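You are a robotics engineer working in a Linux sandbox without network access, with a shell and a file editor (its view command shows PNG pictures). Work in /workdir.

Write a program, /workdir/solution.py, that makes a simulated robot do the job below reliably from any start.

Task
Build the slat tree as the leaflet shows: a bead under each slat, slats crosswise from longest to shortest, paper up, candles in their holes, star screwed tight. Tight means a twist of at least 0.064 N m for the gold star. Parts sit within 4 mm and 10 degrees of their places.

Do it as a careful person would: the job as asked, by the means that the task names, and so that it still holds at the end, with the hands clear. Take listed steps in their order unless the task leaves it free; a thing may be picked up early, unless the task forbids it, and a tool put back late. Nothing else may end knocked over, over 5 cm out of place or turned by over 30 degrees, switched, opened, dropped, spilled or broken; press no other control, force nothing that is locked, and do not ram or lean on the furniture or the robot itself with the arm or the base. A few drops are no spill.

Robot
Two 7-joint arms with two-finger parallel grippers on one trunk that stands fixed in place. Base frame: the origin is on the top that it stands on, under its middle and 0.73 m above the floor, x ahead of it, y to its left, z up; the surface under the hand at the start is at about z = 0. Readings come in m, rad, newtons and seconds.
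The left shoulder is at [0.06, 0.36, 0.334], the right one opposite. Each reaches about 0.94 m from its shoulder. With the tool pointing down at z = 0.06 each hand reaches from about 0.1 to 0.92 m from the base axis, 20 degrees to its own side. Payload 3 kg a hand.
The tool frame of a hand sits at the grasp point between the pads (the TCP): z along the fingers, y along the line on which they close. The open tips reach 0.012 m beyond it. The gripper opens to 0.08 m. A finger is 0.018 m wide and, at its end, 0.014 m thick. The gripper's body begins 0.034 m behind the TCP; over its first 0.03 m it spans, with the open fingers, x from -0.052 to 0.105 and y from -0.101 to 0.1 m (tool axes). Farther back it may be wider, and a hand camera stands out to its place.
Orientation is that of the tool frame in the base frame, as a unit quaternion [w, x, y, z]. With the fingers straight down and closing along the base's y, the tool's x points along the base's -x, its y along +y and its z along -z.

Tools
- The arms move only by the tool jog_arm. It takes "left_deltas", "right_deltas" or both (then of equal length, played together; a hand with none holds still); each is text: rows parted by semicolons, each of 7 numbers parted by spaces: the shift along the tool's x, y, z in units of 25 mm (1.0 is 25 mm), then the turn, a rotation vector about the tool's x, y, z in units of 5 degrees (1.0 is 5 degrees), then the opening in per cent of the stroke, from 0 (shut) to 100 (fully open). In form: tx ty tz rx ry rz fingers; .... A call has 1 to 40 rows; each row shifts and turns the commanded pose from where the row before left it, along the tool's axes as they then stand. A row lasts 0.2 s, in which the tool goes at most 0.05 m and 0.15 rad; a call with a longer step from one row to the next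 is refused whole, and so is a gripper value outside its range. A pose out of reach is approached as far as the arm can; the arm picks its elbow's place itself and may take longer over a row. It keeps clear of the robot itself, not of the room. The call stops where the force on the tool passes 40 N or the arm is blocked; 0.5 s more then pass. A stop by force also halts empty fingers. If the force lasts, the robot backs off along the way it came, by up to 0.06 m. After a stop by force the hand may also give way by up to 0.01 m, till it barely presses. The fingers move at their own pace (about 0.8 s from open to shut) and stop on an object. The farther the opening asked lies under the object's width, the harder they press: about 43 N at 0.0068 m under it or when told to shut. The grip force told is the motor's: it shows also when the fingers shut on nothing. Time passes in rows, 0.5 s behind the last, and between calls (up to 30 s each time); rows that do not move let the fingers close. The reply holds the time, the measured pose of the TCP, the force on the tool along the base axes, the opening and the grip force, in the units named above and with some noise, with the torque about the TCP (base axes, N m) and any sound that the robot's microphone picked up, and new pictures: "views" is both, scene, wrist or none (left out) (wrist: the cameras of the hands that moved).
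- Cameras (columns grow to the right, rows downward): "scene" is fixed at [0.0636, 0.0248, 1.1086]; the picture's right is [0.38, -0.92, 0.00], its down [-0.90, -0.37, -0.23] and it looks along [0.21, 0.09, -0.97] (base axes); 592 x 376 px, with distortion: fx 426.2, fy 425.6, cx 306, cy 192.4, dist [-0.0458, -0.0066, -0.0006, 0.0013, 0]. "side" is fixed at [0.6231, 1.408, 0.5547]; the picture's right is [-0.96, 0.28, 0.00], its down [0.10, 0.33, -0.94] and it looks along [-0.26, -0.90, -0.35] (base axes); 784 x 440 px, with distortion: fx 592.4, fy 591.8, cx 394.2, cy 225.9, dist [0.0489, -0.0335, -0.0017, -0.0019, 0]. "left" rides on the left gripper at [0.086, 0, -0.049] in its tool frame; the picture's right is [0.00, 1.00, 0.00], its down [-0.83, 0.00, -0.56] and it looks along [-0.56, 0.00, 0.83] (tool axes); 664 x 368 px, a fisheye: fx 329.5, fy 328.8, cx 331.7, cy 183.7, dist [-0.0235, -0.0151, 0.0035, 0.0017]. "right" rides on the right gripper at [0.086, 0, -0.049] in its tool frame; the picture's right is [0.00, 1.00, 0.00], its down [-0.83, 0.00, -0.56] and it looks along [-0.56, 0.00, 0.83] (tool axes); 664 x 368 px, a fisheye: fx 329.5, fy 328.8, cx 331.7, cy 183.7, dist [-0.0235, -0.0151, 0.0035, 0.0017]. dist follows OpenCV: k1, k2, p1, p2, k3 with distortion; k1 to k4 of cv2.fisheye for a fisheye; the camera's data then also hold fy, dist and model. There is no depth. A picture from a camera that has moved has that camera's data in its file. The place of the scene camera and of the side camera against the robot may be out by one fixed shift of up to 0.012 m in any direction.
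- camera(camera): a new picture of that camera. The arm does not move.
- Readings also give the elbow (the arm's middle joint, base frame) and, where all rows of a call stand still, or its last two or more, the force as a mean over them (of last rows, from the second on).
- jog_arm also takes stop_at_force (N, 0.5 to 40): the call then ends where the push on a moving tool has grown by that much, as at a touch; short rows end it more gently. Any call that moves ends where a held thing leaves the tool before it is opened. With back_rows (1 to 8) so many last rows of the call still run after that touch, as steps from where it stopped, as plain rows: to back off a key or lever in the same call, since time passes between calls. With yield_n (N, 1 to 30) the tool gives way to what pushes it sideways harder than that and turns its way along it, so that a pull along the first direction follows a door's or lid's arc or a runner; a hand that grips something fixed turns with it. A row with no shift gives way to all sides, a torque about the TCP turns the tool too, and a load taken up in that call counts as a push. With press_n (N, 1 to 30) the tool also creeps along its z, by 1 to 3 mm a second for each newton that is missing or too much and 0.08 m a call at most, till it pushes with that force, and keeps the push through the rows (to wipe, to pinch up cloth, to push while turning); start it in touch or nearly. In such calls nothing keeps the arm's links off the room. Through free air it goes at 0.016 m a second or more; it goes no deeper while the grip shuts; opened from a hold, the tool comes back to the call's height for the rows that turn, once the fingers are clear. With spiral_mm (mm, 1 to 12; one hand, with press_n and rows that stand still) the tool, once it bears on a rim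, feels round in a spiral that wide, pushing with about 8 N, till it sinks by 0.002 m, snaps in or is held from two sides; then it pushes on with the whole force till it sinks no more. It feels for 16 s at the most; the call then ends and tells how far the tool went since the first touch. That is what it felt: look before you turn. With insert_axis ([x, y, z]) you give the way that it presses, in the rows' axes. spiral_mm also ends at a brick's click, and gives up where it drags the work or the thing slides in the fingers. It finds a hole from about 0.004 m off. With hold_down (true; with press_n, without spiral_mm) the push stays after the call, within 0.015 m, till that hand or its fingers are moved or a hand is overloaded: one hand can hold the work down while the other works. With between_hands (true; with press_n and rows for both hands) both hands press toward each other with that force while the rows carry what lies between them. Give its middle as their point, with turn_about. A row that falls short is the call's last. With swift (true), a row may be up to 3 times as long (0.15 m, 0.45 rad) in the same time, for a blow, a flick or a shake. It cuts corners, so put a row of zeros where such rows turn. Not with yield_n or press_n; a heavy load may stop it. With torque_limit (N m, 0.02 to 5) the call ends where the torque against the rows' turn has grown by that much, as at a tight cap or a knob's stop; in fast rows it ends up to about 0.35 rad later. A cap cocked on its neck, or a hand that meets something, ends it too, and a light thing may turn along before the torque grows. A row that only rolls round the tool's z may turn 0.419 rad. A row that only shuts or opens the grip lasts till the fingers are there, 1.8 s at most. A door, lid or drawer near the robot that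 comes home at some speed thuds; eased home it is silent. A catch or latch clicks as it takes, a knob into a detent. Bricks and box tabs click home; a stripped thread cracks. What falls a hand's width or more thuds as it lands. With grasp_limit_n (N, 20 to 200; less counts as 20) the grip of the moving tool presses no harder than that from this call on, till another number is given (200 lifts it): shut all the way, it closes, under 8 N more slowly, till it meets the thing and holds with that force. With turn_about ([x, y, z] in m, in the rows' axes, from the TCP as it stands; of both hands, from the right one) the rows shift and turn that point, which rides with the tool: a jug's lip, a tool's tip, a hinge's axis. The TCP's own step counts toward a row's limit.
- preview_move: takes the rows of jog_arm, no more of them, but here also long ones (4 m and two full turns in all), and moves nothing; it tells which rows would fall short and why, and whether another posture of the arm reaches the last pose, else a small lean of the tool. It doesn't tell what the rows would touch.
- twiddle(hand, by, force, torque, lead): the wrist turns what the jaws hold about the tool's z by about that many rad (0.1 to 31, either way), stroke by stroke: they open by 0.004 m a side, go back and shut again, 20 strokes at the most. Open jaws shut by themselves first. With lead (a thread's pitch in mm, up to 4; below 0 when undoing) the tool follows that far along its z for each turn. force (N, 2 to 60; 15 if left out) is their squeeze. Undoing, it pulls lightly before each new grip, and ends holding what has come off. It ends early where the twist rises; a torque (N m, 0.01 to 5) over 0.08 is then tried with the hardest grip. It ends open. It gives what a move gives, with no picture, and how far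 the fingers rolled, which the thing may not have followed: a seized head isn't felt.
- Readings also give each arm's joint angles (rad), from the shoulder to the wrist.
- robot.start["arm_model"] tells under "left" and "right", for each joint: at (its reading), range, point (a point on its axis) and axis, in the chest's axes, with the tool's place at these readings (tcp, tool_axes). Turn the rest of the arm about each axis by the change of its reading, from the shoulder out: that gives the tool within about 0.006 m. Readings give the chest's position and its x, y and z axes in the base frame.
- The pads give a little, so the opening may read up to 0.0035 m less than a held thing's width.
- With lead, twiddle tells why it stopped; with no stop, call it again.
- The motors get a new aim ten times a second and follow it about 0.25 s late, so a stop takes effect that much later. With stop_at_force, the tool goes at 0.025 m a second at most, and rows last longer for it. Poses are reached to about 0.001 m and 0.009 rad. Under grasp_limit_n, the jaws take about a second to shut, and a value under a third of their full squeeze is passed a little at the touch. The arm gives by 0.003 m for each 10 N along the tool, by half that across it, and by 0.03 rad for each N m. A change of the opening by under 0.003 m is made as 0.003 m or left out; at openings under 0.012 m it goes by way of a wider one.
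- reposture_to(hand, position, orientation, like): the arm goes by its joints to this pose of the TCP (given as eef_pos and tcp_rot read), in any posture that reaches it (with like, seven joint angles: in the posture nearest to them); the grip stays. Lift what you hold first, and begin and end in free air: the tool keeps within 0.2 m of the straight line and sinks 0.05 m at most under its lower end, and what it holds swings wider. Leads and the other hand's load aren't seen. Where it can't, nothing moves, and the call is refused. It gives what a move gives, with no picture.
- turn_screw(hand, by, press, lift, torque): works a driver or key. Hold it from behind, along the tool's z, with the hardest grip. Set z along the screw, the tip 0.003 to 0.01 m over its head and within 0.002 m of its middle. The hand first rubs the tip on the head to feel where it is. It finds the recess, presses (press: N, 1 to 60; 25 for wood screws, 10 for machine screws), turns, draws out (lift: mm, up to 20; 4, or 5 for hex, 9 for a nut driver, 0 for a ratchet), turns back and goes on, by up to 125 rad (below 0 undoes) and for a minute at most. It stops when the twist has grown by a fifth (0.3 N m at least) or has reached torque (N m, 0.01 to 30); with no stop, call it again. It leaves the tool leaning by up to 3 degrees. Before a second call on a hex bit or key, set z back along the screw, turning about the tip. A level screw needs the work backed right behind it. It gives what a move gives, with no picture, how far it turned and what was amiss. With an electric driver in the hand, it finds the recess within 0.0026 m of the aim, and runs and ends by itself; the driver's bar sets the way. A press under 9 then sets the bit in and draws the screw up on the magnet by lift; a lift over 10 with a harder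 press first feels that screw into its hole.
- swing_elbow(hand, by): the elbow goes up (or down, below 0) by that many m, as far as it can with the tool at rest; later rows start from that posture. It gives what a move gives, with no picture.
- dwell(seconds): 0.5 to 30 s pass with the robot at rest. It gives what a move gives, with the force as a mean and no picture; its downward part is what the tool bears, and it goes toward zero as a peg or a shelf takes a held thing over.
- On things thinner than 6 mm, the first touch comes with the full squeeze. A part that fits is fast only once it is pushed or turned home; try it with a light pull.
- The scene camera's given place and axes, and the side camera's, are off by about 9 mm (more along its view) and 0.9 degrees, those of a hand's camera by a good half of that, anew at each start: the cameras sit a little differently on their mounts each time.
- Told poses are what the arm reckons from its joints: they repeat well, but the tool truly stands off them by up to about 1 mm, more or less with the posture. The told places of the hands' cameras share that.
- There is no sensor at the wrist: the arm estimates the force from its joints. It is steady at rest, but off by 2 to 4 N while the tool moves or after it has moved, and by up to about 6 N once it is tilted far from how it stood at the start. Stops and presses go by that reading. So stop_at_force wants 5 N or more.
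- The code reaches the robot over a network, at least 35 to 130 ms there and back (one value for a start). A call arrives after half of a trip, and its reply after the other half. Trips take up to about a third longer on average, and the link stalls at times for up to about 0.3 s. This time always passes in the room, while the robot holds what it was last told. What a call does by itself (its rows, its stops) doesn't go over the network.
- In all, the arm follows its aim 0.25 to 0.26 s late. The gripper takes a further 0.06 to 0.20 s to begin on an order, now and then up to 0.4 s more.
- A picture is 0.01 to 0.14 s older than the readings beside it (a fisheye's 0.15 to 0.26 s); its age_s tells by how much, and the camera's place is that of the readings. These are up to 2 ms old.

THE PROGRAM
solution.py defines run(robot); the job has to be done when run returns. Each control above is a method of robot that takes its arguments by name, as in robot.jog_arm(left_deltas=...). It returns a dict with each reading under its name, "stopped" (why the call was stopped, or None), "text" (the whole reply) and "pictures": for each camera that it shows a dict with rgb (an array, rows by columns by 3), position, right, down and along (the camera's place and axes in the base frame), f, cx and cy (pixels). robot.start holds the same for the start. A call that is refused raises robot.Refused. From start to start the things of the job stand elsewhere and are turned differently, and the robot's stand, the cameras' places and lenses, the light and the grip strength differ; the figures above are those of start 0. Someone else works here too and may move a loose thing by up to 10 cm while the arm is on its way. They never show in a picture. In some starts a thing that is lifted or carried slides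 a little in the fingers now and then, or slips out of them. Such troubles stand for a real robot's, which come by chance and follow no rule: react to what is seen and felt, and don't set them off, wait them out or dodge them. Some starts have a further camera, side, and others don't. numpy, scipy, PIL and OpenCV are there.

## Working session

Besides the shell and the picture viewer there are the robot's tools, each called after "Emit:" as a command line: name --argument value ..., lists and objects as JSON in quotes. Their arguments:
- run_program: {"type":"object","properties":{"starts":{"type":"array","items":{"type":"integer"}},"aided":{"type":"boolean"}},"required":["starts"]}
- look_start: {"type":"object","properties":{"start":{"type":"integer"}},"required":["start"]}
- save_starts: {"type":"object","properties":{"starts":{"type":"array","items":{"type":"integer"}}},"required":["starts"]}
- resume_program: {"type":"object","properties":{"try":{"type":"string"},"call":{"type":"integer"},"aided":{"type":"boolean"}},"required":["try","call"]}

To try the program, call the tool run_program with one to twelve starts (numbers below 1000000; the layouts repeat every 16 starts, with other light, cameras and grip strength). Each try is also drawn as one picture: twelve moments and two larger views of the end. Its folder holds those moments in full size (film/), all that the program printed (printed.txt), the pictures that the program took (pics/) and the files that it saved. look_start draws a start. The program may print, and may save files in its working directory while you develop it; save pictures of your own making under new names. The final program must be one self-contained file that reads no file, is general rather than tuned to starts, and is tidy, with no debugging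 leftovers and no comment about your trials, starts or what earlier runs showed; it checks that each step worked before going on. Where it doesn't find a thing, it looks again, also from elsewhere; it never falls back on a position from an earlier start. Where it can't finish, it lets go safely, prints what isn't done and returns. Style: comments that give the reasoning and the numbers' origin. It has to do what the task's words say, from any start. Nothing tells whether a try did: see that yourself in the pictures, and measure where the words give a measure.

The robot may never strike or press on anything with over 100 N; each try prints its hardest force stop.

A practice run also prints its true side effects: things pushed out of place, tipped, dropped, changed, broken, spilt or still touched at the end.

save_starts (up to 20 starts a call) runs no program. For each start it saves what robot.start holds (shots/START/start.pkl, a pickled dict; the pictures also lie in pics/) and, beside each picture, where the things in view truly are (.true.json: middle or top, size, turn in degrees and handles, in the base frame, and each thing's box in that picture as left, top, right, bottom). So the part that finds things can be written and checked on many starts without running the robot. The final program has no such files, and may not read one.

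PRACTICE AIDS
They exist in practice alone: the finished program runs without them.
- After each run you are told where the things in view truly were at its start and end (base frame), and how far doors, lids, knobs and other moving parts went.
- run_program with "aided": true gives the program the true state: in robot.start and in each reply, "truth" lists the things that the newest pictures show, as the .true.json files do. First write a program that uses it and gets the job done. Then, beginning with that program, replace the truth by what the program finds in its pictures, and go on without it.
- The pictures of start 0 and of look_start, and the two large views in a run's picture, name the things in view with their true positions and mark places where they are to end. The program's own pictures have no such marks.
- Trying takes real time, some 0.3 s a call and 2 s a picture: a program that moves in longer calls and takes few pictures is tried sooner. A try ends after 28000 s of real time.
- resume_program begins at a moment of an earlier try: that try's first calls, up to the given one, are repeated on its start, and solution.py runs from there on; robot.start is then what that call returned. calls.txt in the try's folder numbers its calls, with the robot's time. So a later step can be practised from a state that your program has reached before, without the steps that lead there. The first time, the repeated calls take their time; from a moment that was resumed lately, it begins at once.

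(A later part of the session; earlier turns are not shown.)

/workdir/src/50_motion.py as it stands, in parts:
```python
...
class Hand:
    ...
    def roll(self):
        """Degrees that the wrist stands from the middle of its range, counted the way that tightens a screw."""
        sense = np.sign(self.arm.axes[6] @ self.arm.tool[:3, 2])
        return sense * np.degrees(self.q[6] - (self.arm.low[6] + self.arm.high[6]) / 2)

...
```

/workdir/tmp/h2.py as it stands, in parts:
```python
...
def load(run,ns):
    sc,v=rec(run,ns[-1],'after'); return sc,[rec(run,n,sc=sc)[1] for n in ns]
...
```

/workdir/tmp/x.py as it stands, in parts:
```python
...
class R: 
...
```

```bash
cd /workdir && cat src/60_scene.py
```

```text
# ---------------------------------------------------------------------------------------------
# Where things are
# ---------------------------------------------------------------------------------------------

MOUNTS = leeway(6, 6, 0.5, 0.5)  # the data sheet's play of a hand camera on its mount
SEATED = leeway(1, 0.7, 1, 3)  # a part's play on the rod


def pinched(hand):
    """The play of a thing between the pads."""
    return leeway((4, 1.2), 3, (hand.load.cant, 10), hand.load.cant, hand.pose)


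class Scene:
    """The robot's latest readings and what is known of the things. A thing without a pose is missing."""

    def __init__(self, robot):
        self.robot, self.readings = robot, robot.start
        self.hands = [Hand(name, self) for name in ("left", "right")]
        self.leaflet, self.foot, self.rack, self.star = Leaflet(), Foot(), Rack(), Star()
        self.beads, self.candles = [Bead() for _ in range(6)], [Candle() for _ in range(6)]
        self.slats = [Slat(length) for length in SLAT_LENGTHS]
        self.everything = [self.foot, self.rack, *self.slats, *self.beads, self.star, *self.candles]
        self.stack = []  # the beads and slats on the rod, from the bottom up
        self.lit = {}  # the candle in each hole, by (slat, socket)
        self.calibrated = False

    def call(self, method, **arguments):
        self.readings = getattr(self.robot, method)(**arguments)
        return self.readings["stopped"]

    def holder(self, thing):
        return next((hand for hand in self.hands if hand.load is thing), None)

    def known(self):
        return [thing for thing in (self.leaflet, *self.everything) if thing.pose is not None]

    def missing(self):
        return [thing for thing in self.everything if thing.pose is None]

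    def star_is_on(self):
        return self.star.pose is not None and self.on_rod(self.star, Foot.stud - 0.001)

    def on_rod(self, thing, below):
        local = inv(self.foot.pose) @ thing.pose
        return bool(norm(local[:2, 3]) < 0.004 and local[2, 3] < below)

    def tree(self):
        parts = [self.foot, *self.stack, *self.lit.values(), *[self.star] * self.star_is_on()]
        return [part for part in parts if not self.holder(part)]

    def spare(self, things):
        """Those that are found and not yet on the tree; first what a hand holds, then the nearest to the tree."""
        things = [thing for thing in things if thing.pose is not None and thing not in self.tree()]
        return sorted(things, key=lambda thing: (not self.holder(thing), norm(thing.place - self.foot.place)))

    def seat(self, level):
        """The place of the stack's part number `level`. The longest slat lies left to right, as the leaflet shows."""
        height = Foot.top + 0.0268 * (level // 2) + (0.0209 if level % 2 else 0.0074)
        return self.foot.pose @ shift(z=height) @ turn("z", 90 + 90 * (level // 2))

    def holes(self):
        return [(slat, socket) for slat in self.slats for socket in slat.sockets]

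    def turn_tree(self, by):
        """Notes a turn of so many degrees, clockwise."""
        pivot = pose(self.foot.place)
        for part in self.tree():
            part.pose = pivot @ turn("z", -by) @ inv(pivot) @ part.pose

    def tree_heading(self):
        """Once all slats are on, they show it better than the rod, which they hide."""
        yaw = heading(self.foot.pose)
        return yaw + np.mean([wrap(heading(slat.pose) - yaw, 90) for slat in self.slats]) if len(self.stack) == 12 else yaw

    def ground(self):
        return moved(self.leaflet.pose, Leaflet.ground)

    def stands(self):
        return [box for hand in self.hands for box in hand.arm.stand]

    def built(self, count=6, candles=False):
        """The solid that so many slats will make on the rod."""
        seats = [(slat, self.seat(2 * i + 1)) for i, slat in enumerate(self.slats[:count])]
        return sum([moved(seat, slat.solid) for slat, seat in seats]
                   + [moved(seat @ pose(socket), Candle.solid) for slat, seat in seats for socket in slat.sockets if candles], [])

    def coming(self, thing):
        """What will be on the tree by the time a loose thing's turn comes, with 6 mm to spare."""
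        count = 6
        if thing in self.slats:
            count = self.slats.index(thing)
        elif thing in self.beads:
            count = (len(self.stack) + 1) // 2 + self.spare(self.beads).index(thing)
        return grown(self.built(count, candles=thing is self.star), 0.006)

    def obstacles(self, skip=()):
        things = [thing for thing in self.known() if thing not in skip and not self.holder(thing)]
        return POLE + moved(self.leaflet.pose, Leaflet.room) + [box for thing in things for box in thing.body()]

    # ----- things in pictures -----

    def confirm(self, thing, views, spread, reach=10):
        """Fits a thing near where it should be. If it doesn't show there, its pose stays as it was."""
        before = thing.pose
        fit([([thing], spread)], views, self.known(), reach)
        found = match([thing], views, self.known())
        if found.share < thing.sure - 0.1 or found.seen < 0.1:
            thing.pose = before
        return thing.pose is not before

    def arrange(self):
        """Sets the tree's parts where its build puts them. Only a slat's turn within its play, and the star, are free."""
        before = self.foot.pose
        self.foot.pose = shift(*before[:2, 3], BOARD) @ turn("z", self.tree_heading())
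        if self.star in self.tree():
            self.star.pose = self.foot.pose @ pose((inv(before) @ self.star.pose)[:3, 3]) @ turn("z", heading(self.star.pose) - heading(self.foot.pose))
        for level, part in enumerate(self.stack):
            part.pose = pose(self.seat(level)[:3, 3]) @ turn("z", heading(part.pose))
        for (slat, socket), candle in self.lit.items():
            candle.pose = slat.pose @ pose(socket)

    def fit_tree(self, views, groups=(), mounts=(), tilt=0.3):
        """Fits the tree as these pictures show it, arm errors and all; each slat with its candles has a little play."""
        self.arrange()
        parts = self.tree()
        before = [part.pose for part in parts]
        slats = [([slat, *(candle for hole, candle in self.lit.items() if hole[0] is slat)], leeway(0.25, 0.2, tilt, 2))
                 for slat in self.stack[1::2]]
        fit([(parts, leeway(4, 0.7, 0.1, 1)), *slats, *groups], views, self.known(), reach=10, mounts=mounts)
        if match([self.foot, *self.stack], views, self.known()).share < 0.6:
            for part, T in zip(parts, before):
                part.pose = T
            raise Trouble("the tree isn't where it was")

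    def choose(self, thing, seeds, views, spread, bar=0.0):
        """Takes the seed from which the thing fits best without lying in something else, if it fits well.

        The bar is below 0 where the thing is expected anyway.
        """
        best, winner = thing.sure + bar, None
        for thing.pose in seeds:
            fit([([thing], spread)], views, self.known())
            found = match([thing], views, self.known())
            shows = found.seen > min(0.5, thing.glimpse * len(views)) and (found.whole or bar < 0)
            if found.share > best and shows and not self.overlaps(thing):
                best, winner = found.share, thing.pose
                if best > thing.sure + 0.1:
                    break
        thing.pose = winner
        return winner is not None

    def overlaps(self, thing):
        """By more than the solids' coarseness. The rod goes through things, and candles stand in their holes."""
        skip = [thing, self.foot, self.rack, *(self.slats if thing in self.candles else self.candles)]
        if thing in (self.leaflet, self.foot):
            return False
        return solid_gaps(thing.pose[None], thing.solid, self.obstacles(skip) + self.ground())[0] < -0.006

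    def propped(self, thing):
        """Whether it touches a neighbour or the board's edge, and so may lean."""
        x, y, _ = carry(inv(self.leaflet.pose) @ thing.pose, thing.points()).T
        inward = np.minimum(x - Leaflet.board[0][0], Leaflet.board[1][1] - np.abs(y))
        on_edge = inward.min() < 0.005 and inward.max() > -0.005
        return on_edge or solid_gaps(thing.pose[None], thing.solid, self.obstacles([thing]))[0] < 0.002

    def settle(self, thing, views):
        """What lies nearly flat on board or table is taken to lie flat, which makes its place surer."""
        nearly = 1 if self.propped(thing) else 3
        for ground, rest in itertools.product((BOARD, 0), thing.rests):
            normals = (thing.pose @ thing.twins)[:, :3, :3] @ rest[2, :3]
            normal = normals[normals[:, 2].argmax()]
            if angle(normal, UP) < nearly * thing.flat and abs(thing.place[2] - ground - rest[2, 3]) < 0.001 * (1 + nearly):
                thing.pose = pose((*thing.place[:2], ground + rest[2, 3]), pointing(UP, normal)[:3, :3].T @ thing.pose[:3, :3])
                fit([([thing], STANDING)], views, self.known(), reach=3)
                return STANDING
        return LEANING

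    def search(self, thing, views):
        """Poses on board and table where something of the thing's colour and footprint shows."""
        solid = self.obstacles(self.tree() if thing is self.foot and thing.pose is not None else [thing])
        for rest in thing.rests:
            height = BOARD + carry(rest, thing.outlines[0].points)[:, 2].mean()
            for T in Plan(views, self.leaflet, thing.colour, height, solid).search(thing, rest, 25):
                yield shift(z=BOARD) @ T

    def find_again(self, thing, views):
        """A loose thing, near where it lay or else anywhere in these pictures."""
        spread = leeway(20, 2, 6, 30)
        if not (self.choose(thing, [thing.pose], views, spread, -0.1) or self.choose(thing, self.search(thing, views), views, spread)):
            raise Trouble(f"the {thing.name} isn't where it was")
        self.settle(thing, views)

    def find_held(self, hand, views):
        """How a thing sits in the fingers now: it may have slid along the pads, or swung between them."""
        thing, tool = hand.load, hand.pose
        slips = [np.eye(4), *(turn("y", swing) for swing in (12, -12, 25, -25)),
                 *(shift(x / 1000, 0, z / 1000) for x in (0, 8, -8, 16, -16) for z in (0, 6))]
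        if not self.choose(thing, (tool @ slip @ hand.grip for slip in slips), views, pinched(hand), -0.1):
            thing.pose = tool @ hand.grip
            return False
        hand.grip = inv(tool) @ thing.pose
        return True

    def place_tree(self, seeds, views):
        """Moves the foot, with all that is on it, to whichever of the seeds fits best."""
        before, parts = self.foot.pose, self.tree()[1:] if self.foot.pose is not None else []
        local = [inv(before) @ part.pose for part in parts]

        def stand(place):
            self.foot.pose = place
            for part, T in zip(parts, local):
                part.pose = place @ T

        best, winner = 0.5, before
        for seed in seeds:
            stand(seed)
            fit([([self.foot, *parts], STANDING)], views, self.known())
            share = match([self.foot, *parts], views, self.known()).share
            if share > best + 0.01:
                best, winner = share, self.foot.pose
        stand(winner)
        if winner is before:
            raise Trouble("the tree's foot isn't to be seen")

    def find_foot(self, views):
        """If someone has moved the tree, its parts have gone along. The rod's square repeats every 90 degrees."""
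        yaws = (0, 30, -30)
        if self.foot.pose is not None:
            with contextlib.suppress(Trouble):
                return self.fit_tree(views)
            yaws = heading(self.foot.pose) + np.array(sorted(range(-80, 100, 20), key=abs) if self.stack[1:] else yaws)
        places = list(self.search(self.foot, views))[:3]
        self.place_tree([place @ turn("z", yaw) for place in places for yaw in yaws], views)
        if not self.stack[1:]:
            self.foot.pose = pose(self.foot.place) @ turn("z", wrap(heading(self.foot.pose), 90))

    def other_places(self, thing):
        """Where a missing thing may be apart from the ground: on the rod, or in a hole."""
        if isinstance(thing, Candle):
            racked = [] if self.rack.pose is None else [self.rack.pose @ shift(x, 0, 0.0005) for x in Rack.sockets]
            return racked + [shift(z=z) @ slat.pose @ pose(socket) for slat, socket in self.holes() for z in (0, 0.005)
                             if slat in self.stack]
        if thing is self.star and len(self.stack) == 12:
            return [self.foot.pose @ shift(z=z) @ turn("z", yaw) for z in (0.2, 0.205) for yaw in range(0, 180, 20)]
        if thing in self.next_parts():
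            seat = self.seat(len(self.stack))
            jammed = [shift(z=BOARD + Foot.shoulder - seat[2, 3]) @ seat @ turn("y", tilt) for tilt in range(-30, 31, 6)]
            return [shift(z=z) @ seat for z in np.arange(0, BOARD + Foot.stud + 0.01 - seat[2, 3], 0.012)] + jammed
        return []

    def next_parts(self):
        level = len(self.stack)
        return [] if level == 12 else [self.slats[level // 2]] if level % 2 else self.beads

    def review(self, views):
        """Checks each loose thing, and searches for those that are missing. A candle stays in its hole unless plainly gone."""
        self.find_foot(views)
        shown = {hole: match([candle], views, self.known()) for hole, candle in self.lit.items()}
        self.lit = {hole: self.lit[hole] for hole, found in shown.items() if found.share > 0.3 or found.seen < 1}
        fixed = [self.foot, *self.stack, *self.lit.values()]
        free = [thing for thing in self.everything if thing not in fixed and not self.holder(thing)]
        spreads = {thing: STANDING if thing is self.rack else UPRIGHT if thing in self.candles else LEANING for thing in free}
        doubts = {}
        for thing in free:
            doubts[thing] = [] if thing.pose is None else [thing.pose]
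            self.choose(thing, doubts[thing], views, spreads[thing], bar=0.1)
        for thing in free:
            if thing.pose is None and not self.choose(thing, self.other_places(thing), views, UPRIGHT, -0.1 * (thing in self.candles)):
                seeds = itertools.chain(doubts[thing], self.search(thing, views))
                self.choose(thing, seeds, views, STANDING if thing is self.rack else LEANING)
        groups = [([thing], self.settle(thing, views)) for thing in self.spare(free) if thing not in (self.rack, *self.candles)]
        if not self.calibrated:
            self.calibrated = True
            groups.append(([self.foot], STANDING))
            fit(groups, views, self.known(), reach=4, mounts=[(hand.camera, MOUNTS) for hand in self.hands])
            self.review(views + [view for hand in self.hands for view in self.calibrate_closely(hand, groups)])
        self.take_stock()

    def take_stock(self):
        """Counts as placed what is within the task's 4 mm and 10 degrees of its place."""
        seat = self.seat(len(self.stack))
        for part in self.spare(self.next_parts()):
            turned = 0 if isinstance(part, Bead) else abs(wrap(heading(part.pose) - heading(seat), 180))
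            if norm(part.place - seat[:3, 3]) < 0.004 and max(angle(part.pose[:3, 2], UP), turned) < 10 and not self.holder(part):
                self.stack.append(part)
                break
        for (slat, socket), candle in itertools.product(self.holes(), self.spare(self.candles)):
            if slat in self.stack and not self.holder(candle) and angle(candle.pose[:3, 2], UP) < 10:
                off = candle.place - carry(slat.pose, socket)
                if norm(off[:2]) < 0.004 and abs(off[2]) < 0.008:  # the job presses home what stands high
                    self.lit[slat, socket] = candle

    # ----- looking around -----

    def fit_leaflet(self, seed, views):
        """Along with the cameras' mounts, from their told places."""
        for hand in self.hands:
            hand.camera.correction[:] = np.eye(4)
        self.leaflet.pose = seed
        for reach in (24, 10):
            fit([([self.leaflet], STANDING)], views, reach=reach, mounts=[(hand.camera, MOUNTS) for hand in self.hands])
        return match([self.leaflet], views)

    def leaflet_seeds(self, view):
        shifts = np.array(list(itertools.product(np.arange(-0.12, 0.14, 0.008), np.arange(-0.16, 0.16, 0.008), [0])))
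        for y in (-0.3, 0, 0.3):
            self.leaflet.pose = shift(0.5, view.pose[1, 3] + y, BOARD)
            yield sweep(self.leaflet, view, shifts)

    def find_leaflet(self):
        """The leaflet tells where board and walls are. Till then the hands stay high, and the elbows over the shoulders."""
        for hand in self.hands:
            hand.move(shift(z=0.42 - hand.pose[2, 3]) @ hand.pose, step=0.04)
        views = []
        for x, y in ((0.34, 0.35), (0.42, 0.18), (0.46, 0.34)):
            for hand in self.hands:
                hand.reposture(hand.arm.postures((shift(x, hand.side * y, 0.42) @ downward())[None])[0][0, 0])
                views.append(hand.look())
            seeds = [seed for view in views for seed in self.leaflet_seeds(view)]
            found = self.fit_leaflet(max(seeds, key=lambda seed: np.prod(self.fit_leaflet(seed, views)[:2])), views)
            if found.share > Leaflet.sure and found.seen > 0.5:
                return views
        self.leaflet.pose = None
        raise Trouble("the leaflet isn't to be seen")

    def calibrate(self, views):
        """A first fit of the cameras' mounts, on the leaflet; and their colour casts, by the board's middle colour."""
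        self.fit_leaflet(self.leaflet.pose, views)
        board = carry(self.leaflet.pose, list(itertools.product(np.arange(-0.33, 0, 0.02), np.arange(-0.42, 0.42, 0.02), [0])))
        for hand in self.hands:
            seen = [(view, view.project(board)) for view in views if view.camera is hand.camera]
            colours = np.concatenate([view.read(pixels)[view.shows(pixels)] for view, pixels in seen])
            hand.camera.tint[:] *= np.median(colours / colours[:, 1:2], axis=0)

    def calibrate_closely(self, hand, groups):
        """Over the rod only the wrist rolls: the arm's own errors stay the same, and near and far things both show."""
        over = hand.over(self.foot.place + 0.245 * UP)
        middle, views = (hand.arm.low[6] + hand.arm.high[6]) / 2, []
        hand.other.park()
        for roll in (-2.1, 0, 2.1) if over else ():
            if hand.travel(np.r_[over.posture[:6], middle + roll]):
                views.append(hand.look())
        if len(views) == 3:
            fit(groups, views, self.known(), reach=5, mounts=[(hand.camera, leeway(1.5, 1.5, 0.3, 0.3))])
        return views

    def survey(self):
        """Each hand looks at its half of the board from four sides; then, for what is missing, from elsewhere."""
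        views = self.find_leaflet() if self.leaflet.pose is None else []
        rounds = ([(-0.2, 0.2, 0.42, *side) for side in ((0, 30), (80, 10), (160, 20), (-80, 25))],
                  [(-0.4, 0.1, 0.4, 0, 40), (-0.4, 0.45, 0.4, 0, 30), (0, 0.42, 0.38, 40, 20), (-0.17, 0.08, 0.36, 90, -10)])
        for looks in rounds:
            for hand in self.hands:
                hand.other.park()
                for x, y, distance, yaw, lean in looks:
                    views.append(hand.look_at(carry(self.leaflet.pose, (x, hand.side * y, 0)), distance, hand.side * yaw, lean))
            views = [view for view in views if view]
            if not self.calibrated:
                self.calibrate(views)
            self.review(views)
            if not self.missing():
                return
```

```bash
cd /workdir && cat src/70_fetch.py; cat tmp/dev.py; cat tmp/ed.py
```

```text
# ---------------------------------------------------------------------------------------------
# Getting a thing into the hand that can put it in its place
# ---------------------------------------------------------------------------------------------

# Where a thing is to go, from how far above it comes, and what gives way to it there.
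Errand = collections.namedtuple("Errand", "seat rise yielding", defaults=[()])
Way = collections.namedtuple("Way", "cost hand grasp pick")
Spot = collections.namedtuple("Spot", "reach lying")


class Fetcher:
    def __init__(self, scene):
        self.scene = scene
        self.troubles = 0  # how often in a row the present step has gone wrong

    def picks(self, hand, thing, grasps, solid):
        """Ways to take a thing where it lies: from above, or else along the fingers or from only just above.

        If it leans, the hand may stay up to 16 degrees nearer to level than it does; the pads then square it.
        """
        for width, group in itertools.groupby(grasps, key=lambda grasp: grasp.width):
            options, tried = [], set()
            for grasp in group:
                tool = thing.pose @ grasp.tool
                slope = np.degrees(np.arcsin(np.clip(tool[2, 1], -1, 1)))
                options.append((grasp, tool, grasp.cost))
                for cant in np.clip(slope, -16, 16) * np.array([0.5, 1]) if 6 < abs(slope) < 25 else thing.rolls:
                    canted = tool @ shift(z=0.007) @ turn("x", cant) @ shift(z=-0.007)
                    options.append((grasp, canted, grasp.cost + abs(cant) / 4 + 2 * (abs(slope) < 6)))
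            group, tools, costs = (list(column) for column in zip(*options))
            tools, costs = np.array(tools), np.array(costs)
            closing = tools[:, :3, 1]
            upward = unit(UP - closing * closing[:, 2:])
            rises = np.r_[0.06 * upward, -0.06 * tools[:, :3, 2], 0.025 * upward]
            for pick in hand.reaches(np.r_[tools, tools, tools], np.r_[costs, costs + 4, costs + 8], fingers(width + SPARE), rises, solid):
                if pick.index not in tried:
                    tried.add(pick.index)
                    yield Way(pick.cost, hand, group[pick.index % len(group)], pick)

    def put(self, hand, thing, grasp, errand):
        tools = errand.seat @ thing.twins @ grasp.tool
        return next(hand.reaches(tools, np.zeros(len(tools)), fingers(grasp.width + SPARE), errand.rise * UP,
                                 self.scene.obstacles([thing, *errand.yielding])), None)

    def best_way(self, thing, errand=None, solid=None):
        """The best way to take the thing. One that doesn't serve for the errand means a second grip, and costs more."""
        solid = self.scene.obstacles([thing]) if solid is None else solid
        grasps, ways = list(thing.grasps()), []
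        for hand in self.scene.hands if errand else ():
            tried = []
            for way in self.picks(hand, thing, [grasp for grasp in grasps if thing.serves(grasp.tool)], solid):
                if not any(np.allclose(twin, way.grasp.tool) for twin in tried):
                    tried += list(thing.twins @ way.grasp.tool)
                    put = self.put(hand, thing, way.grasp, errand)
                    if put:
                        ways.append(way._replace(cost=way.cost + put.cost))
                    if put or len(tried) > 20 * len(thing.twins):
                        break
        for hand in self.scene.hands if all(way.cost > 12 for way in ways) else ():
            usual = min((grasp for grasp in grasps if thing.serves(grasp.tool)), key=lambda grasp: grasp.cost)
            for way in itertools.islice(self.picks(hand, thing, grasps, solid), 1):
                ways.append(way._replace(cost=way.cost + (18 if errand and not self.put(hand.other, thing, usual, errand) else 10)))
        return min(ways, key=lambda way: way.cost, default=None)

    def close_in(self, hand, thing, grasp, pick, tool):
        """Down to `tool` the way the pick was planned, and shut. A stop within 3 mm of it is the board under the tips."""
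        high = pose(pick.high[:3, 3] - pick.tool[:3, 3]) @ tool
        hand.move(high)
        hand.move(tool, stop_at_force=10)
        if apart(hand.pose, tool)[0] > 0.003 or not hand.take(thing, grasp):
            hand.move(high)
            raise hand.failed(pick.posture, f"the fingers missed the {thing.name}")
        return high

    def seize(self, thing, errand=None):
        """Grips a thing; tells the hand, and the pose it came from. Plans anew if the close look shows the thing elsewhere."""
        for _ in range(6):
            way = self.best_way(thing, errand)
            if way is None:
                self.unblock(thing)
                continue
            hand, planned = way.hand, thing.pose
            hand.other.park()
            hand.set_fingers(way.grasp.width + SPARE)
            if not hand.travel(way.pick.posture):
                continue
            self.scene.find_again(thing, [hand.look()])
            thing.pose = min(thing.pose @ thing.twins, key=lambda twin: apart(twin, planned)[1])
            distance, degrees = apart(planned, thing.pose)
            if distance < 0.004 and degrees < 8:
                return hand, self.close_in(hand, thing, way.grasp, way.pick, thing.pose @ inv(planned) @ way.pick.tool)
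        raise Trouble(f"the {thing.name} can't be taken")

    def pick_up(self, thing, errand=None):
        hand, high = self.seize(thing, errand)
        hand.lift(high)
        return hand

    def unblock(self, thing):
        """Lays aside a neighbour that keeps the fingers from the thing; failing that, pushes the thing out."""
        scene, start = self.scene, thing.pose
        gaps = {other: solid_gaps(start[None], thing.solid, other.body(), far=0.1)[0]
                for other in scene.spare([*scene.beads, *scene.slats, scene.star]) if other is not thing}
        for other in sorted(gaps, key=gaps.get)[:3]:
            if gaps[other] < 0.1 and self.best_way(thing, solid=scene.obstacles([thing, other])) and self.best_way(other):
                return self.lay_aside(self.pick_up(other))
        for slide in self.slides(thing):
            helps = self.best_way(thing.at(pose(slide) @ start), solid=grown(scene.obstacles([thing]), 0.006))
            push = helps and self.push_for(thing, slide)
            if push:
                return self.push(thing, slide, *push)
        raise Trouble(f"the {thing.name} is out of both hands' reach")

    def slides(self, thing):
        """Level shifts with nothing in their way: short ones first, and those along or across the thing, which go straight."""
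        scene, points = self.scene, carry(thing.pose, thing.points())[:, :2]
        along = np.r_[np.linalg.svd(points - points.mean(axis=0), full_matrices=False)[2][0], 0]
        solids = scene.obstacles([thing]) + scene.stands(), scene.ground()
        choices = itertools.product((0.04, 0.07, 0.11, 0.15), range(0, 360, 30))
        for length, yaw in sorted(choices, key=lambda choice: choice[0] + 0.075 * (choice[1] % 90 > 0)):
            slide = carry(turn("z", yaw), length * along)
            line = np.array([pose(share * slide) @ thing.pose for share in np.linspace(0, 1, 9)])
            if all(gap.min() > gap[0] - 0.001 for gap in (solid_gaps(line, thing.solid, solid, far=0.004) for solid in solids)):
                yield slide

    def touches(self, thing, ahead):
        """Costs and tool poses from which shut fingers, needing less room than open ones, can move a thing ahead.

        They stand 5 mm behind its middle, or 3 mm over its top.
        """
        points, leans = carry(thing.pose, thing.points()), (0, 7, -7, 15, -15, -25, 30, 45)
        middle = np.r_[(points.min(axis=0) + points.max(axis=0))[:2] / 2, points[:, 2].min()]
        for yaw, lean, aside, height in itertools.product(range(0, 360, 90), leans, (0, 0.006, -0.006), (0.002, 0.006)):
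            point = middle + aside * np.cross(UP, ahead) + height * UP
            tool = pinch(point, np.degrees(np.arctan2(ahead[1], ahead[0])) + yaw, lean, 0, -0.009 * np.sign(lean))
            backs = np.array([pose(-back * ahead) @ tool for back in np.arange(0.01, 0.16, 0.003)])
            clear = solid_gaps(backs, fingers(0), thing.body(), far=0.01) > 0.005
            yield abs(lean) / 15 + 300 * (abs(aside) + height) + (yaw % 180 > 0), backs[clear.argmax()]
        for point, yaw, lean in itertools.product(thing.tops(ahead), range(0, 360, 5), (0, 15, -15, 30, -25, 45, -34, 56)):
            yield abs(lean) / 15 + 3 + 3 * (yaw % 15 > 0), pinch(point + 0.003 * UP, yaw, lean, 0, -0.009 * np.sign(lean))

    def push_for(self, thing, slide):
        """A hand that can make the slide, and its way to the thing; or None."""
        scene, (costs, tools) = self.scene, zip(*self.touches(thing, unit(slide)))
        for hand in sorted(scene.hands, key=lambda hand: norm(hand.arm.shoulder - thing.place)):
            for reach in itertools.islice(hand.reaches(np.array(tools), costs, fingers(0), 0.05 * UP, scene.obstacles()), 60):
                ways = hand.reaches(np.array([reach.tool, reach.high]), (0, 0), fingers(0), slide, scene.obstacles([thing]))
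                if len({way.index for way in ways}) == 2:
                    return hand, reach
        return None

    def push(self, thing, slide, hand, reach):
        planned, on_top = thing.place, solid_gaps(reach.tool[None], fingers(0), thing.body())[0] < 0.004
        hand.other.park()
        hand.set_fingers(0.0)
        hand.go(reach.posture)
        self.scene.find_again(thing, [hand.look()])
        if norm(thing.place - planned) > 0.004:
            return
        hand.move(reach.high)
        touched = hand.move(shift(z=-0.009 * on_top) @ reach.tool, stop_at_force=6)
        start = shift(z=-0.002 * on_top) @ hand.pose  # about 7 N, by the arm's give
        if on_top or not touched:
            hand.move(start, pose(slide) @ start, stop_at_force=20)
            thing.pose = pose((hand.pose - start)[:3, 3] * [1, 1, 0]) @ thing.pose
        hand.move(pose(0.05 * UP - 0.004 * unit(slide)) @ hand.pose)
        self.scene.find_again(thing, [hand.look()])

    def spot(self, hand, rests):
        """A way to lay what the hand holds on a free patch of the board, from where it can be taken by a usual grip.

        If the hand can't lean enough to lay it flat, it is set on an edge, from which it tips flat.
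        """
        scene, thing, grasp = self.scene, hand.load, inv(hand.grip)
        points = np.r_[thing.points(), carry(grasp, frames((0.009, hand.width / 2 + 0.021, TIP + 0.001)))]  # with the finger tips
        solid, tools, costs, poses = scene.obstacles() + scene.coming(thing), [], [], []
        places = np.array(list(itertools.product(np.arange(-0.31, 0.1, 0.03), np.arange(-0.39, 0.4, 0.03), [0])))
        for rest, yaw in itertools.product(rests, range(0, 360, 45)):
            lying = turn("z", yaw) @ min(rest @ thing.twins, key=lambda T: (T @ grasp)[2, 2])
            ends = places[:, None] + carry(lying, points)
            inside = (ends[..., 0].min(axis=1) > -0.335) & (np.abs(ends[..., 1]).max(axis=1) < 0.43)
            spots = np.array([scene.leaflet.pose @ pose(place) for place in places[inside]])
            room = solid_gaps(spots @ lying, thing.solid, solid + scene.stands(), far=0.06)
            spots, room = spots[room > 0.015], room[room > 0.015]
            for tip in (0, 15, -15, 30, -30):
                tool = lying @ grasp @ turn("y", tip)
                rise = 0.001 - carry(tool @ hand.grip, points)[:, 2].min()
                drop = rise + (tool @ hand.grip - lying)[2, 3]
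                if drop < 0.012 and (tip == 0 or tool[2, 2] < (lying @ grasp)[2, 2]):
                    tools += list(spots @ shift(z=rise) @ tool)
                    costs += list(0.25 / room + 3 * np.abs(spots[:, 1, 3]) + 600 * drop)
                    poses += list(spots @ lying)
        reaches = hand.reaches(np.reshape(tools, (-1, 4, 4)), costs, fingers(hand.width + SPARE), 0.05 * UP, solid)
        spots = [Spot(reach, poses[reach.index]) for reach in itertools.islice(reaches, 40)]
        ways = ((spot, self.best_way(thing.at(spot.lying), solid=solid)) for spot in spots)
        return next((spot for spot, way in ways if way and way.grasp.cost < 8), spots[0] if spots else None)

    def lay_aside(self, hand, spot=None):
        thing = hand.load
        spot = spot or self.spot(hand, thing.rests[:thing.steady])
        if spot is None:
            raise Trouble(f"there is no room to lay the {thing.name} down")
        hand.other.park()
        hand.go(spot.reach.posture)
        hand.move(spot.reach.tool, stop_at_force=6)
        hand.release()
        thing.pose = spot.lying
        hand.move(spot.reach.high)

    def meeting(self, giver):
        """Postures in which the giver offers the thing, high over the board, and the other hand can take it."""
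        scene, thing, taker = self.scene, giver.load, giver.other
        offers = list(itertools.product((0.36, 0.43, 0.3), (0, 0.1, -0.1), (0, 25, -25), (45, 30, 60, 90)))
        tools = np.array([shift(x, y, 0.38) @ downward(90 * taker.side + yaw, -lean) for x, y, yaw, lean in offers])
        costs = [abs(lean - 45) / 30 + 3 * abs(y) for _, y, _, lean in offers]
        grasps = [grasp for grasp in thing.grasps() if thing.serves(grasp.tool)]
        best, tried = None, set()
        for offer in giver.reaches(tools, costs, giver.front(), np.zeros(3), scene.obstacles()):
            if offer.index in tried or best and offer.cost > best[0] - 2:
                continue
            tried.add(offer.index)
            takes = offer.tool @ giver.grip @ np.array([grasp.tool for grasp in grasps])
            solid = scene.obstacles() + moved(offer.tool, PALM + fingers(giver.width + SPARE))
            take = next(taker.reaches(takes, [grasp.cost for grasp in grasps], fingers(grasps[0].width + SPARE),
                                      -0.07 * takes[:, :3, 2], solid, offer.posture), None)
            if take and (best is None or offer.cost + take.cost < best[0]):
                best = (offer.cost + take.cost, offer, take, grasps[take.index])
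        return best

    def hand_over(self, giver, offer, take, grasp):
        scene, thing, taker = self.scene, giver.load, giver.other
        taker.park()
        giver.go(offer.posture)
        taker.set_fingers(grasp.width + SPARE)
        taker.go(take.posture)
        if not scene.find_held(giver, [giver.look(), taker.look()]):
            self.lay_aside(giver)
            raise Trouble(f"the {thing.name} has shifted in the fingers")
        scene.confirm(thing, [taker.look()], leeway(1.5, 1.5, 0.5, 0.5), reach=5)  # the two arms differ by 1 to 2 mm
        self.close_in(taker, thing, grasp, take, thing.pose @ grasp.tool)
        giver.release()
        giver.move(giver.pose @ shift(z=-0.08))
        giver.park()
        return taker

    def fetch(self, things, errand):
        """Brings one of the things over the errand's seat; returns the hand that holds it."""
        scene = self.scene
        spare = scene.spare(things)
        if not spare:
            raise Trouble(f"no {things[0].name} is to be seen")
        thing = spare[0 if scene.holder(spare[0]) else self.troubles % len(spare)]
        for hand in scene.hands:
            if hand.load and hand.load is not thing:
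                self.lay_aside(hand)
        for _ in range(4):
            hand = scene.holder(thing) or self.pick_up(thing, errand)
            put = thing.serves(hand.grasp.tool) and self.put(hand, thing, hand.grasp, errand)
            if put:
                hand.other.park()
                hand.go(put.posture)
                return hand
            if thing in scene.candles and thing.serves(hand.grasp.tool):  # laid down it would roll; the tree can be turned
                raise Trouble(f"the candle's hole is out of the {hand.name} hand's reach")
            upright = [rest for rest in thing.rests[:thing.steady] if rest[2, 2] > 0.9]
            spot = upright and self.spot(hand, upright)
            meeting = not spot and self.meeting(hand)
            if meeting:
                self.hand_over(hand, *meeting[1:])
            else:
                self.lay_aside(hand, spot)
        raise Trouble(f"the {thing.name} can't be brought to its place")


# ===== dev wrapper =====
import pickle, time, traceback, os
np.set_printoptions(precision=1, suppress=True, linewidth=220)
D = dict(n=0, pend=[], t0=time.time(), truth=None, ck={})
def log(*a): print(*a, file=open('log.txt', 'a'))
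def dump_state(sc, job=None):
    E = [sc.leaflet] + sc.everything; ix = lambda t: next(i for i, e in enumerate(E) if e is t)
    return dict(poses=[None if t.pose is None else t.pose.copy() for t in E], stack=[ix(t) for t in sc.stack], lit=[(ix(s), x, ix(c)) for (s, x), c in sc.lit.items()],
                cal=sc.calibrated, readings={k: v for k, v in sc.readings.items() if k not in ('pictures', 'text')},
                hands=[(h.opening, ix(h.load) if h.load else None, h.grip, h.width, h.camera.correction.copy(), h.camera.tint.copy()) for h in sc.hands],
                job={k: v for k, v in vars(job).items() if k not in ('scene', 'pressed')} if job else {})
def load_state(sc, st):
    E = [sc.leaflet] + sc.everything
    for t, p in zip(E, st['poses']): t.pose = None if p is None else p.copy()
    sc.stack = [E[i] for i in st['stack']]; sc.lit = {(E[s], E[s].sockets[x[0] > 0]): E[c] for s, x, c in [(s, (float(x[0]),), c) for s, x, c in st['lit']]}; sc.calibrated = st['cal']; sc.readings = st['readings']
    for h, (o, l, g, w, c, t) in zip(sc.hands, st['hands']):
        h.opening, h.load, h.grip, h.width = o, None if l is None else E[l], g, w; h.camera.correction[:] = c; h.camera.tint[:] = t
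def flush():
    for rec, view in D['pend']:
        rec.update(after=dump_state(D['sc']), correction=view.camera.correction.copy(), blockers=view.blockers)
        pickle.dump(rec, open('v%04d.pkl' % rec['n'], 'wb'))
    D['pend'] = []
class Proxy:
    def __init__(s, r): s.r = r; s.start = r.start; s.Refused = r.Refused
    def __getattr__(s, m):
        def f(**k):
            flush(); D['n'] += 1
            try: r = getattr(s.r, m)(**k)
            except s.r.Refused as e: log('   #%d %s REFUSED %s' % (D['n'], m, str(e)[:150])); raise
            if m == 'camera': D['truth'] = r.get('truth'); log('   #%d camera %s' % (D['n'], k['camera']))
            elif m not in ('dwell', 'preview_move'):
                h = k.get('hand') or ('left' if 'left_deltas' in k else 'right')
                log('   #%d %s %s t=%.0f' % (D['n'], m[:4], h[0], r['clock']), np.array(r[h + '_eef_pos']) * 1000, 'F', np.array(r[h + '_force']), 'Tz %.2f' % r[h + '_wrist_torque'][2], 'gap %.1f' % (r[h + '_finger_gap'] * 1000),
                    *['%s=%s' % (a[:5], b) for a, b in k.items() if a in ('stop_at_force', 'press_n', 'torque_limit')], ('STOP ' + r['stopped'][:110]) if r['stopped'] else '', r.get('heard') or '')
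            return r
        return f
def err(t):
    if not D['truth'] or t.pose is None: return ''
    key = t.name.split()[-1]; c = carry(t.pose, (0, 0, .0245 if key == 'candle' else 0))
    L = [x for x in D['truth'] if key in x['name'] and (key != 'slat' or abs(x['size'][0] - t.length) < .005)]
    if not L: return ''
    x = min(L, key=lambda x: norm(c - x['centre']))
    return 'ERR %s tilt %.0f/%s' % ((c - x['centre']) * 1000, angle(t.pose[:3, 2], UP), x['tilt']) + (' yaw %.1f' % wrap(heading(t.pose) - x['yaw'], 180) if key == 'slat' else '')
def wrapm(cls, name, after=None, before=None):
    g = getattr(cls, name)
    def f(s, *a, **k):
        if before: before(s, *a, **k)
        t = time.time(); r = g(s, *a, **k)
        if after: after(s, r, time.time() - t, *a, **k)
        return r
    setattr(cls, name, f)
_match = match
def match(*a, **k):
    r = _match(*a, **k); D['m'] = D.get('m', []) + [r]; return r
def shares(): m, D['m'] = D.get('m', []), []; return ' '.join('%.2f/%.2f' % x[:2] for x in m[:8]) + ('..%d' % len(m) if len(m) > 8 else '')
def told(s, r, dt, thing, *a, **k): log('     fit', thing.name, r, shares(), '' if thing.pose is None else '%s h%.1f' % (thing.place * 1000, heading(thing.pose)), err(thing))
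wrapm(Scene, 'choose', told, lambda *a, **k: shares()); wrapm(Scene, 'confirm', told, lambda *a, **k: shares())
def viewed(h, view, dt, p):
    q = {k: v for k, v in p.items() if k != 'rgb'}
    D['pend'].append((dict(n=D['n'], hand=h.name, pic=q, png=cv2.imencode('.png', p['rgb'][:, :, ::-1])[1], before=dump_state(h.scene), truth=D['truth']), view))
wrapm(Hand, 'view', viewed)
wrapm(Fetcher, 'best_way', lambda s, r, dt, thing, *a, **k: log('     way', thing.name, '%.1fs' % dt, r and '%s cost %.1f grasp %.1f lean %.0f yaw %.0f' % (r.hand.name, r.cost, r.grasp.cost, angle(-r.pick.tool[:3, 2], UP), heading(r.pick.tool @ turn('z', 180)))))
wrapm(Job, 'swivel', before=lambda s, by: log('  == swivel', by))
for _n in ('lay_aside', 'hand_over', 'unblock', 'push'): wrapm(Fetcher, _n, before=lambda s, *a, _n=_n, **k: log('  ==', _n))
wrapm(Scene, 'survey', lambda s, r, dt: log('  surveyed %.0fs missing' % dt, [t.name for t in s.missing()], len(s.stack), len(s.lit)))
def stepped(job):
    D['ck'][D['n']] = dump_state(job.scene, job); pickle.dump(D['ck'], open('ck.pkl', 'wb'))
    log('STEP', len(job.scene.stack), len(job.scene.lit), 'call', D['n'], 't=%.0f' % job.scene.readings['clock'], 'real %.0f cpu %.0f' % (time.time() - D['t0'], time.process_time()))
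    if len(job.scene.stack) + len(job.scene.lit) >= STOP: raise SystemExit
wrapm(Job, 'step', before=stepped)
def treed(s, r, dt, views, *a, **k):
    h = next((h for h in s.hands if h.load), None); x = ''
    if h: x = 'held-rod(tool) %s grip %s' % (h.pose[:3, :3].T @ ((h.load.place - carry(s.foot.pose, (0, 0, .2))) * [1000, 1000, 0]), (inv(h.pose) @ h.load.pose)[:3, 3] * 1000)
    if s.star_is_on(): x += ' star %s' % ((inv(s.foot.pose) @ s.star.pose)[:3, 3] * 1000) + ' h%.0f' % heading(s.star.pose)
    log('     tree', len(views), shares(), s.foot.place * 1000, 'h%.1f tilt %.2f' % (heading(s.foot.pose), angle(s.foot.pose[:3, 2], UP)), x)
wrapm(Scene, 'fit_tree', treed, lambda *a, **k: shares())
wrapm(Hand, 'move', lambda h, r, dt, *g, **k: g and log('       off', (h.pose[:3, 3] - g[-1][:3, 3]) * 1000, '%.1f' % apart(h.pose, g[-1])[1], 'roll %.0f' % h.roll))
def camlog(s, *a, **k): log('     cams', *[np.r_[h.camera.correction[:3, 3] * 1000, np.degrees(rotvec(h.camera.correction)) * 10] for h in s.hands], s.foot.place * 1000)
wrapm(Scene, 'calibrate_closely', camlog, camlog)
wrapm(Job, 'press_candle', lambda s, r, dt, *a: log('     pressed %.1f' % (r * 1000)))
_ji = Job.__init__
def _jinit(s, sc):
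    _ji(s, sc)
    if RESUME:
        s.pressed = set(sc.lit); s.home = D['job'].get('home'); s.home = heading(s.home) if np.ndim(s.home) else s.home; s.tight = D['job'].get('tight', False)
Job.__init__ = _jinit
_ti = Trouble.__init__
Trouble.__init__ = lambda s, m: (log('  TROUBLE', m), _ti(s, m))[1]
_si = Scene.__init__
def _sinit(s, robot):
    _si(s, robot); D['sc'] = s
    if RESUME:
        def miss(r):
            if 'left_eef_pos' in robot.start: return abs(pickle.load(open('/workdir/runs/%s/ck.pkl' % r[0], 'rb'))[r[1]]['readings']['clock'] - robot.start['clock'])
            try: return norm(np.array(pickle.load(open('/workdir/runs/%s/v%04d.pkl' % r, 'rb'))['pic']['position']) - list(robot.start['pictures'].values())[0]['position'])
            except OSError: return 9
        r = min(RESUME, key=miss); log('RESUME', r, miss(r))
        st = pickle.load(open('/workdir/runs/%s/ck.pkl' % r[0], 'rb'))[r[1]]; load_state(s, st); D['n'] = r[1]; D['job'] = st['job']
        def skip(*a): del s.survey
        s.survey = skip
Scene.__init__ = _sinit
_run = run
def run(robot):
    if 'arm_model' not in robot.start: robot.start.update({k: v for k, v in pickle.load(open('/workdir/shots/0/start.pkl', 'rb')).items() if k != 'pictures'})
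    try: _run(Proxy(robot))
    except SystemExit: pass
    except Exception: log(traceback.format_exc()); print('CRASH', traceback.format_exc()[-600:])
    flush(); log('END real %.0f cpu %.0f calls %d' % (time.time() - D['t0'], time.process_time(), D['n']))
wrapm(Scene, 'place_tree', lambda s, r, dt, *a: log('     placed', shares(), s.foot.place * 1000, 'h%.1f' % s.tree_heading(), 'true', ['%.0f' % wrap(t['yaw'], 90) for t in D['truth'] or [] if 'slat' in t['name']][:2]), lambda *a: shares())
def felt0(s, hand, slat, socket): D['g'] = hand.grip; D['sl'] = carry(slat.pose, socket)
def felt(s, r, dt, hand, slat, socket):
    R = turn('z', heading(hand.pose))[:3, :3]
    log('     felt foot', (hand.pose[:3, :3] @ (hand.grip - D['g'])[:3, 3]) @ R * 1000, 'hole', (carry(slat.pose, socket) - D['sl']) @ R * 1000)
wrapm(Job, 'feel_candle', felt, felt0)
def sub(f,a,b):
    import glob
    f=glob.glob('/workdir/src/%s*'%f)[0] if len(f)==2 else f
    s=open(f).read(); assert s.count(a)==1,(f,s.count(a),a); open(f,'w').write(s.replace(a,b))
def between(f,a,z,b):
    import glob
    f=glob.glob('/workdir/src/%s*'%f)[0] if len(f)==2 else f
    s=open(f).read(); assert s.count(a)==1,(f,s.count(a),a); i=s.index(a); j=s.index(z,i+1) if z else len(s); open(f,'w').write(s[:i]+b+s[j:])
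```

```bash
cd /workdir && cat tmp/v.py | head -60; ls runs | tail -14; cat > tmp/o1.py <<'E'
import glob,pickle,numpy as np,sys
from scipy.spatial.transform import Rotation as R
np.set_printoptions(precision=2,suppress=True,linewidth=200)
for d in sorted(glob.glob('runs/043*')):
    if not glob.glob(d+'/v0*.pkl'): continue
    A={'left':[],'right':[]}
    for f in sorted(glob.glob(d+'/v0*.pkl'))[:60]:
        r=pickle.load(open(f,'rb')); h=r['hand']; rd=r['before']['readings']
        M=R.from_quat(np.roll(rd[h+'_tcp_rot'],-1)).as_matrix()
        A[h].append((M,np.array(r['pic']['position'])-rd[h+'_eef_pos'],np.array(r['pic']['along'])@M))
    for h,L in A.items():
        X=np.concatenate([np.c_[M,np.eye(3)] for M,_,_ in L]); y=np.concatenate([v for _,v,_ in L])
        s=np.linalg.lstsq(X,y,rcond=None)[0]
        print(d[-7:],h[0],len(L),'mount',s[:3]*1e3,'off',s[3:]*1e3,'res',np.std(X@s-y)*1e3//.01/100, np.mean([a for _,_,a in L],axis=0)*100)
E
python tmp/o1.py
```

```text
import glob,pickle,json,time,sys
exec(''.join(open(f).read() for f in sorted(glob.glob('/workdir/src/*.py'))))
np.set_printoptions(precision=2,suppress=True,linewidth=200)
class FakeRobot:
    class Refused(Exception): pass
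    def __init__(s,layout=0): s.start=pickle.load(open('/workdir/shots/%d/start.pkl'%layout,'rb'))
_p=FakeRobot().start
MOUNT=inv(pose(_p['left_eef_pos'],Rotation.from_quat(np.roll(_p['left_tcp_rot'],-1)).as_matrix()))@pose(_p['pictures']['left']['position'],Rotation.from_matrix(np.array([_p['pictures']['left'][k] for k in('right','down','along')]).T).as_matrix())
def loadview(sc,f,gap=.08):
    d=pickle.load(open(f,'rb')); (k,p),=d['pictures'].items(); h=sc.hands[k=='right']
    C=pose(p['position'],Rotation.from_matrix(np.array([p['right'],p['down'],p['along']]).T).as_matrix())
    T=C@inv(MOUNT); r={}
    for hh,TT,q in ((h,T,h.arm.postures(T[None])[0][0,0]),(h.other,h.other.arm.tools(h.other.rest[None])[0],h.other.rest)):
        r.update({hh.name+'_eef_pos':TT[:3,3],hh.name+'_tcp_rot':np.roll(Rotation.from_matrix(TT[:3,:3]).as_quat(),1),hh.name+'_finger_gap':gap,hh.name+'_joint angles':q})
    sc.readings=r; v=h.view(p); v.rgb=p['rgb']; v.d=d; v.name=f.split('/')[-1][:-4]; v.hand=h; return v
def draw(view,things,others=(),z=2,crop=None):
    im=cv2.resize(view.rgb[:,:,::-1],None,fx=z,fy=z,interpolation=cv2.INTER_CUBIC); P=[]
    for t in things:
        m=marks(t,view,others); o=edges(m,view,4); ok=np.abs(o)<1.2+.0005*norm(m.slopes,axis=1); P+=list(m.pixels)
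        for p,g in zip(m.pixels,ok): cv2.circle(im,tuple(((p+.5)*z*16-8).astype(int)),16,(255,255,0) if g else (255,0,255),-1,cv2.LINE_AA,4)
    if crop:
        c=(np.min(P,0)+np.max(P,0))/2*z if P else np.array([300,200])*z; im=cv2.getRectSubPix(im,crop,tuple(map(float,c)))
    cv2.putText(im,view.name,(5,15),0,.5,(0,255,255)); return im
def sheet(ims,cols,out='/workdir/tmp/a.png'):
    while len(ims)%cols: ims.append(0*ims[0])
    cv2.imwrite(out,np.vstack([np.hstack(ims[i:i+cols]) for i in range(0,len(ims),cols)]))
def truth(layout):
    seen={}
    for f in glob.glob(f'/workdir/shots/{layout}/pics/*.true.json'):
        for t in json.load(open(f))['things']: seen[(t['name'],tuple(t.get('centre',t.get('top',[]))))]=t
    return list(seen.values())
NAMES={'longest':0,'extra long':1,'long':2,'medium':3,'short':4,'shortest':5}
def truethings(layout):
    B,S,C=[],[],[]
    for t in truth(layout):
        c=np.array(t['centre']); n=t['name']
        if 'bead' in n: x=Bead(pose(c)); B.append(x)
        elif 'slat' in n: x=Slat(t['size'][0],pose(c)@turn('z',t['yaw'])); S.append(x)
        elif 'candle' in n: x=Candle(pose(c-[0,0,.0245])); C.append(x)
        x.true=t
    return B,sorted(S,key=lambda s:-s.length),sorted(C,key=lambda s:-s.place[1])
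def survey(s):
    sc=Scene(FakeRobot(s%16)); return sc,{n:loadview(sc,f'/workdir/runs/026_start{s}/{n}.pkl') for n in 'L0 R0 L1 L2 L3 L4 R1 R2 R3 R4'.split()}
def cams(sc): return ' '.join(str(np.r_[h.camera.correction[:3,3]*1000,np.degrees(rotvec(h.camera.correction))]) for h in sc.hands)
def residuals(t,views,others,reach=4):
    R=[]
    for v in views:
        m=marks(t,v,others); o=edges(m,v,reach); P=carry(inv(t.pose),m.points); n=unit(m.slopes)@t.pose[:3,:3]
        R.append(np.c_[P*1000,n,o,o/norm(m.slopes,axis=1)*1000,m.weights.sum(1)>1])
    return np.concatenate(R)
def rep(name,R,**sel):
    print(name,*['| %s n%d f%.2f %.2fpx %.2fmm sd%.2f'%(k,m.sum(),np.isfinite(R[m,6]).mean(),np.nanmedian(R[m,6]),np.nanmedian(R[m,7]),1.48*np.nanmedian(np.abs(R[m,6]-np.nanmedian(R[m,6])))) for k,m in sel.items() if m.sum()>3])
def close(f,gap=.044):
    sc=Scene(FakeRobot(0)); w=pickle.load(open('/workdir/tmp/W.pkl','rb'))[0]
    for h,c in zip(sc.hands,w['cal']): h.camera.correction[:]=c
    v=loadview(sc,f'/workdir/runs/{f[:3]}_start0/{f[4:]}.pkl',gap); T=[]
    for n,p in v.d.get('things',[]):
        T.append(Slat(int(n.split()[0])/1000,p) if 'slat' in n else dict(bead=Bead,foot=Foot,rack=Rack,candle=Candle,star=Star)[n](p))
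    return v,T
def rect(v,T,xs,ys,z,res=.0001):
041_start67
042_start52
043_start60
043_start61
043_start62
043_start63
043_start64
043_start65
043_start66
043_start70
043_start72
043_start73
043_start75
043_start83
start60 l 29 mount [ 86.06  -0.03 -49.16] off [-0.03  0.55 -0.52] res 0.14 [-56.25  -0.02  82.68]
start60 r 31 mount [ 85.98   0.03 -48.77] off [0.63 0.78 0.65] res 0.15 [-56.23  -0.12  82.7 ]
start61 l 26 mount [ 87.06   0.   -48.3 ] off [ 0.64 -0.31 -0.47] res 0.15 [-56.2    0.01  82.71]
start61 r 34 mount [ 88.72  -0.02 -47.04] off [ 0.49 -1.29  0.69] res 0.14 [-56.22   0.04  82.7 ]
start62 l 32 mount [ 85.93   0.01 -49.07] off [ 0.61  0.32 -0.51] res 0.16 [-56.24  -0.05  82.68]
start62 r 28 mount [ 85.97  -0.   -48.69] off [ 1.23 -0.47  0.87] res 0.16 [-56.21  -0.02  82.7 ]
start63 l 22 mount [ 86.06  -0.   -48.86] off [ 0.49 -0.6  -0.33] res 0.13 [-56.2    0.02  82.71]
start63 r 38 mount [ 85.97   0.01 -48.94] off [-0.21 -1.4   0.7 ] res 0.15 [-56.22   0.06  82.7 ]
start64 l 31 mount [ 86.01   0.06 -48.84] off [-0.31  0.35 -0.26] res 0.16 [-56.24  -0.07  82.69]
start64 r 29 mount [ 86.02   0.02 -49.01] off [0.32 0.95 0.46] res 0.17 [-56.23  -0.08  82.69]
start65 l 29 mount [ 85.95  -0.03 -48.77] off [-0.32 -0.61 -0.28] res 0.14 [-56.23   0.1   82.69]
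start65 r 31 mount [ 85.98  -0.03 -49.05] off [-1.28 -0.24  0.54] res 0.17 [-56.26   0.09  82.67]
start66 l 24 mount [ 86.    -0.05 -48.99] off [-0.44 -0.5  -0.45] res 0.17 [-56.22  -0.01  82.7 ]
start66 r 36 mount [ 86.01   0.02 -48.81] off [-1.3 -0.1  0.8] res 0.16 [-56.24  -0.02  82.69]
start70 l 28 mount [ 86.01   0.   -49.09] off [-0.    0.61 -0.45] res 0.16 [-56.21  -0.04  82.71]
start70 r 32 mount [ 86.01  -0.02 -48.79] off [0.71 0.79 0.67] res 0.14 [-56.22  -0.03  82.7 ]
start72 l 25 mount [ 86.07  -0.05 -49.06] off [ 0.45 -0.2  -0.46] res 0.18 [-56.22   0.04  82.7 ]
start72 r 35 mount [ 85.96  -0.04 -48.81] off [ 0.35 -0.88  0.57] res 0.15 [-56.21   0.05  82.71]
start73 l 29 mount [ 85.94   0.07 -48.83] off [-0.48  0.51 -0.35] res 0.14 [-56.24   0.04  82.69]
start73 r 31 mount [ 86.     0.01 -48.7 ] off [0.16 1.32 0.95] res 0.18 [-56.24  -0.    82.69]
start75 l 28 mount [ 86.01   0.01 -49.03] off [ 0.36 -0.73 -0.57] res 0.13 [-56.25   0.01  82.68]
start75 r 32 mount [ 86.    -0.03 -48.94] off [-0.52 -1.31  0.72] res 0.15 [-56.22   0.03  82.7 ]
start83 l 22 mount [ 86.03   0.08 -49.07] off [-0.06  0.51 -0.43] res 0.14 [-56.27  -0.02  82.67]
start83 r 38 mount [ 86.01  -0.   -48.86] off [0.68 0.6  0.51] res 0.14 [-56.24  -0.04  82.68]
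```

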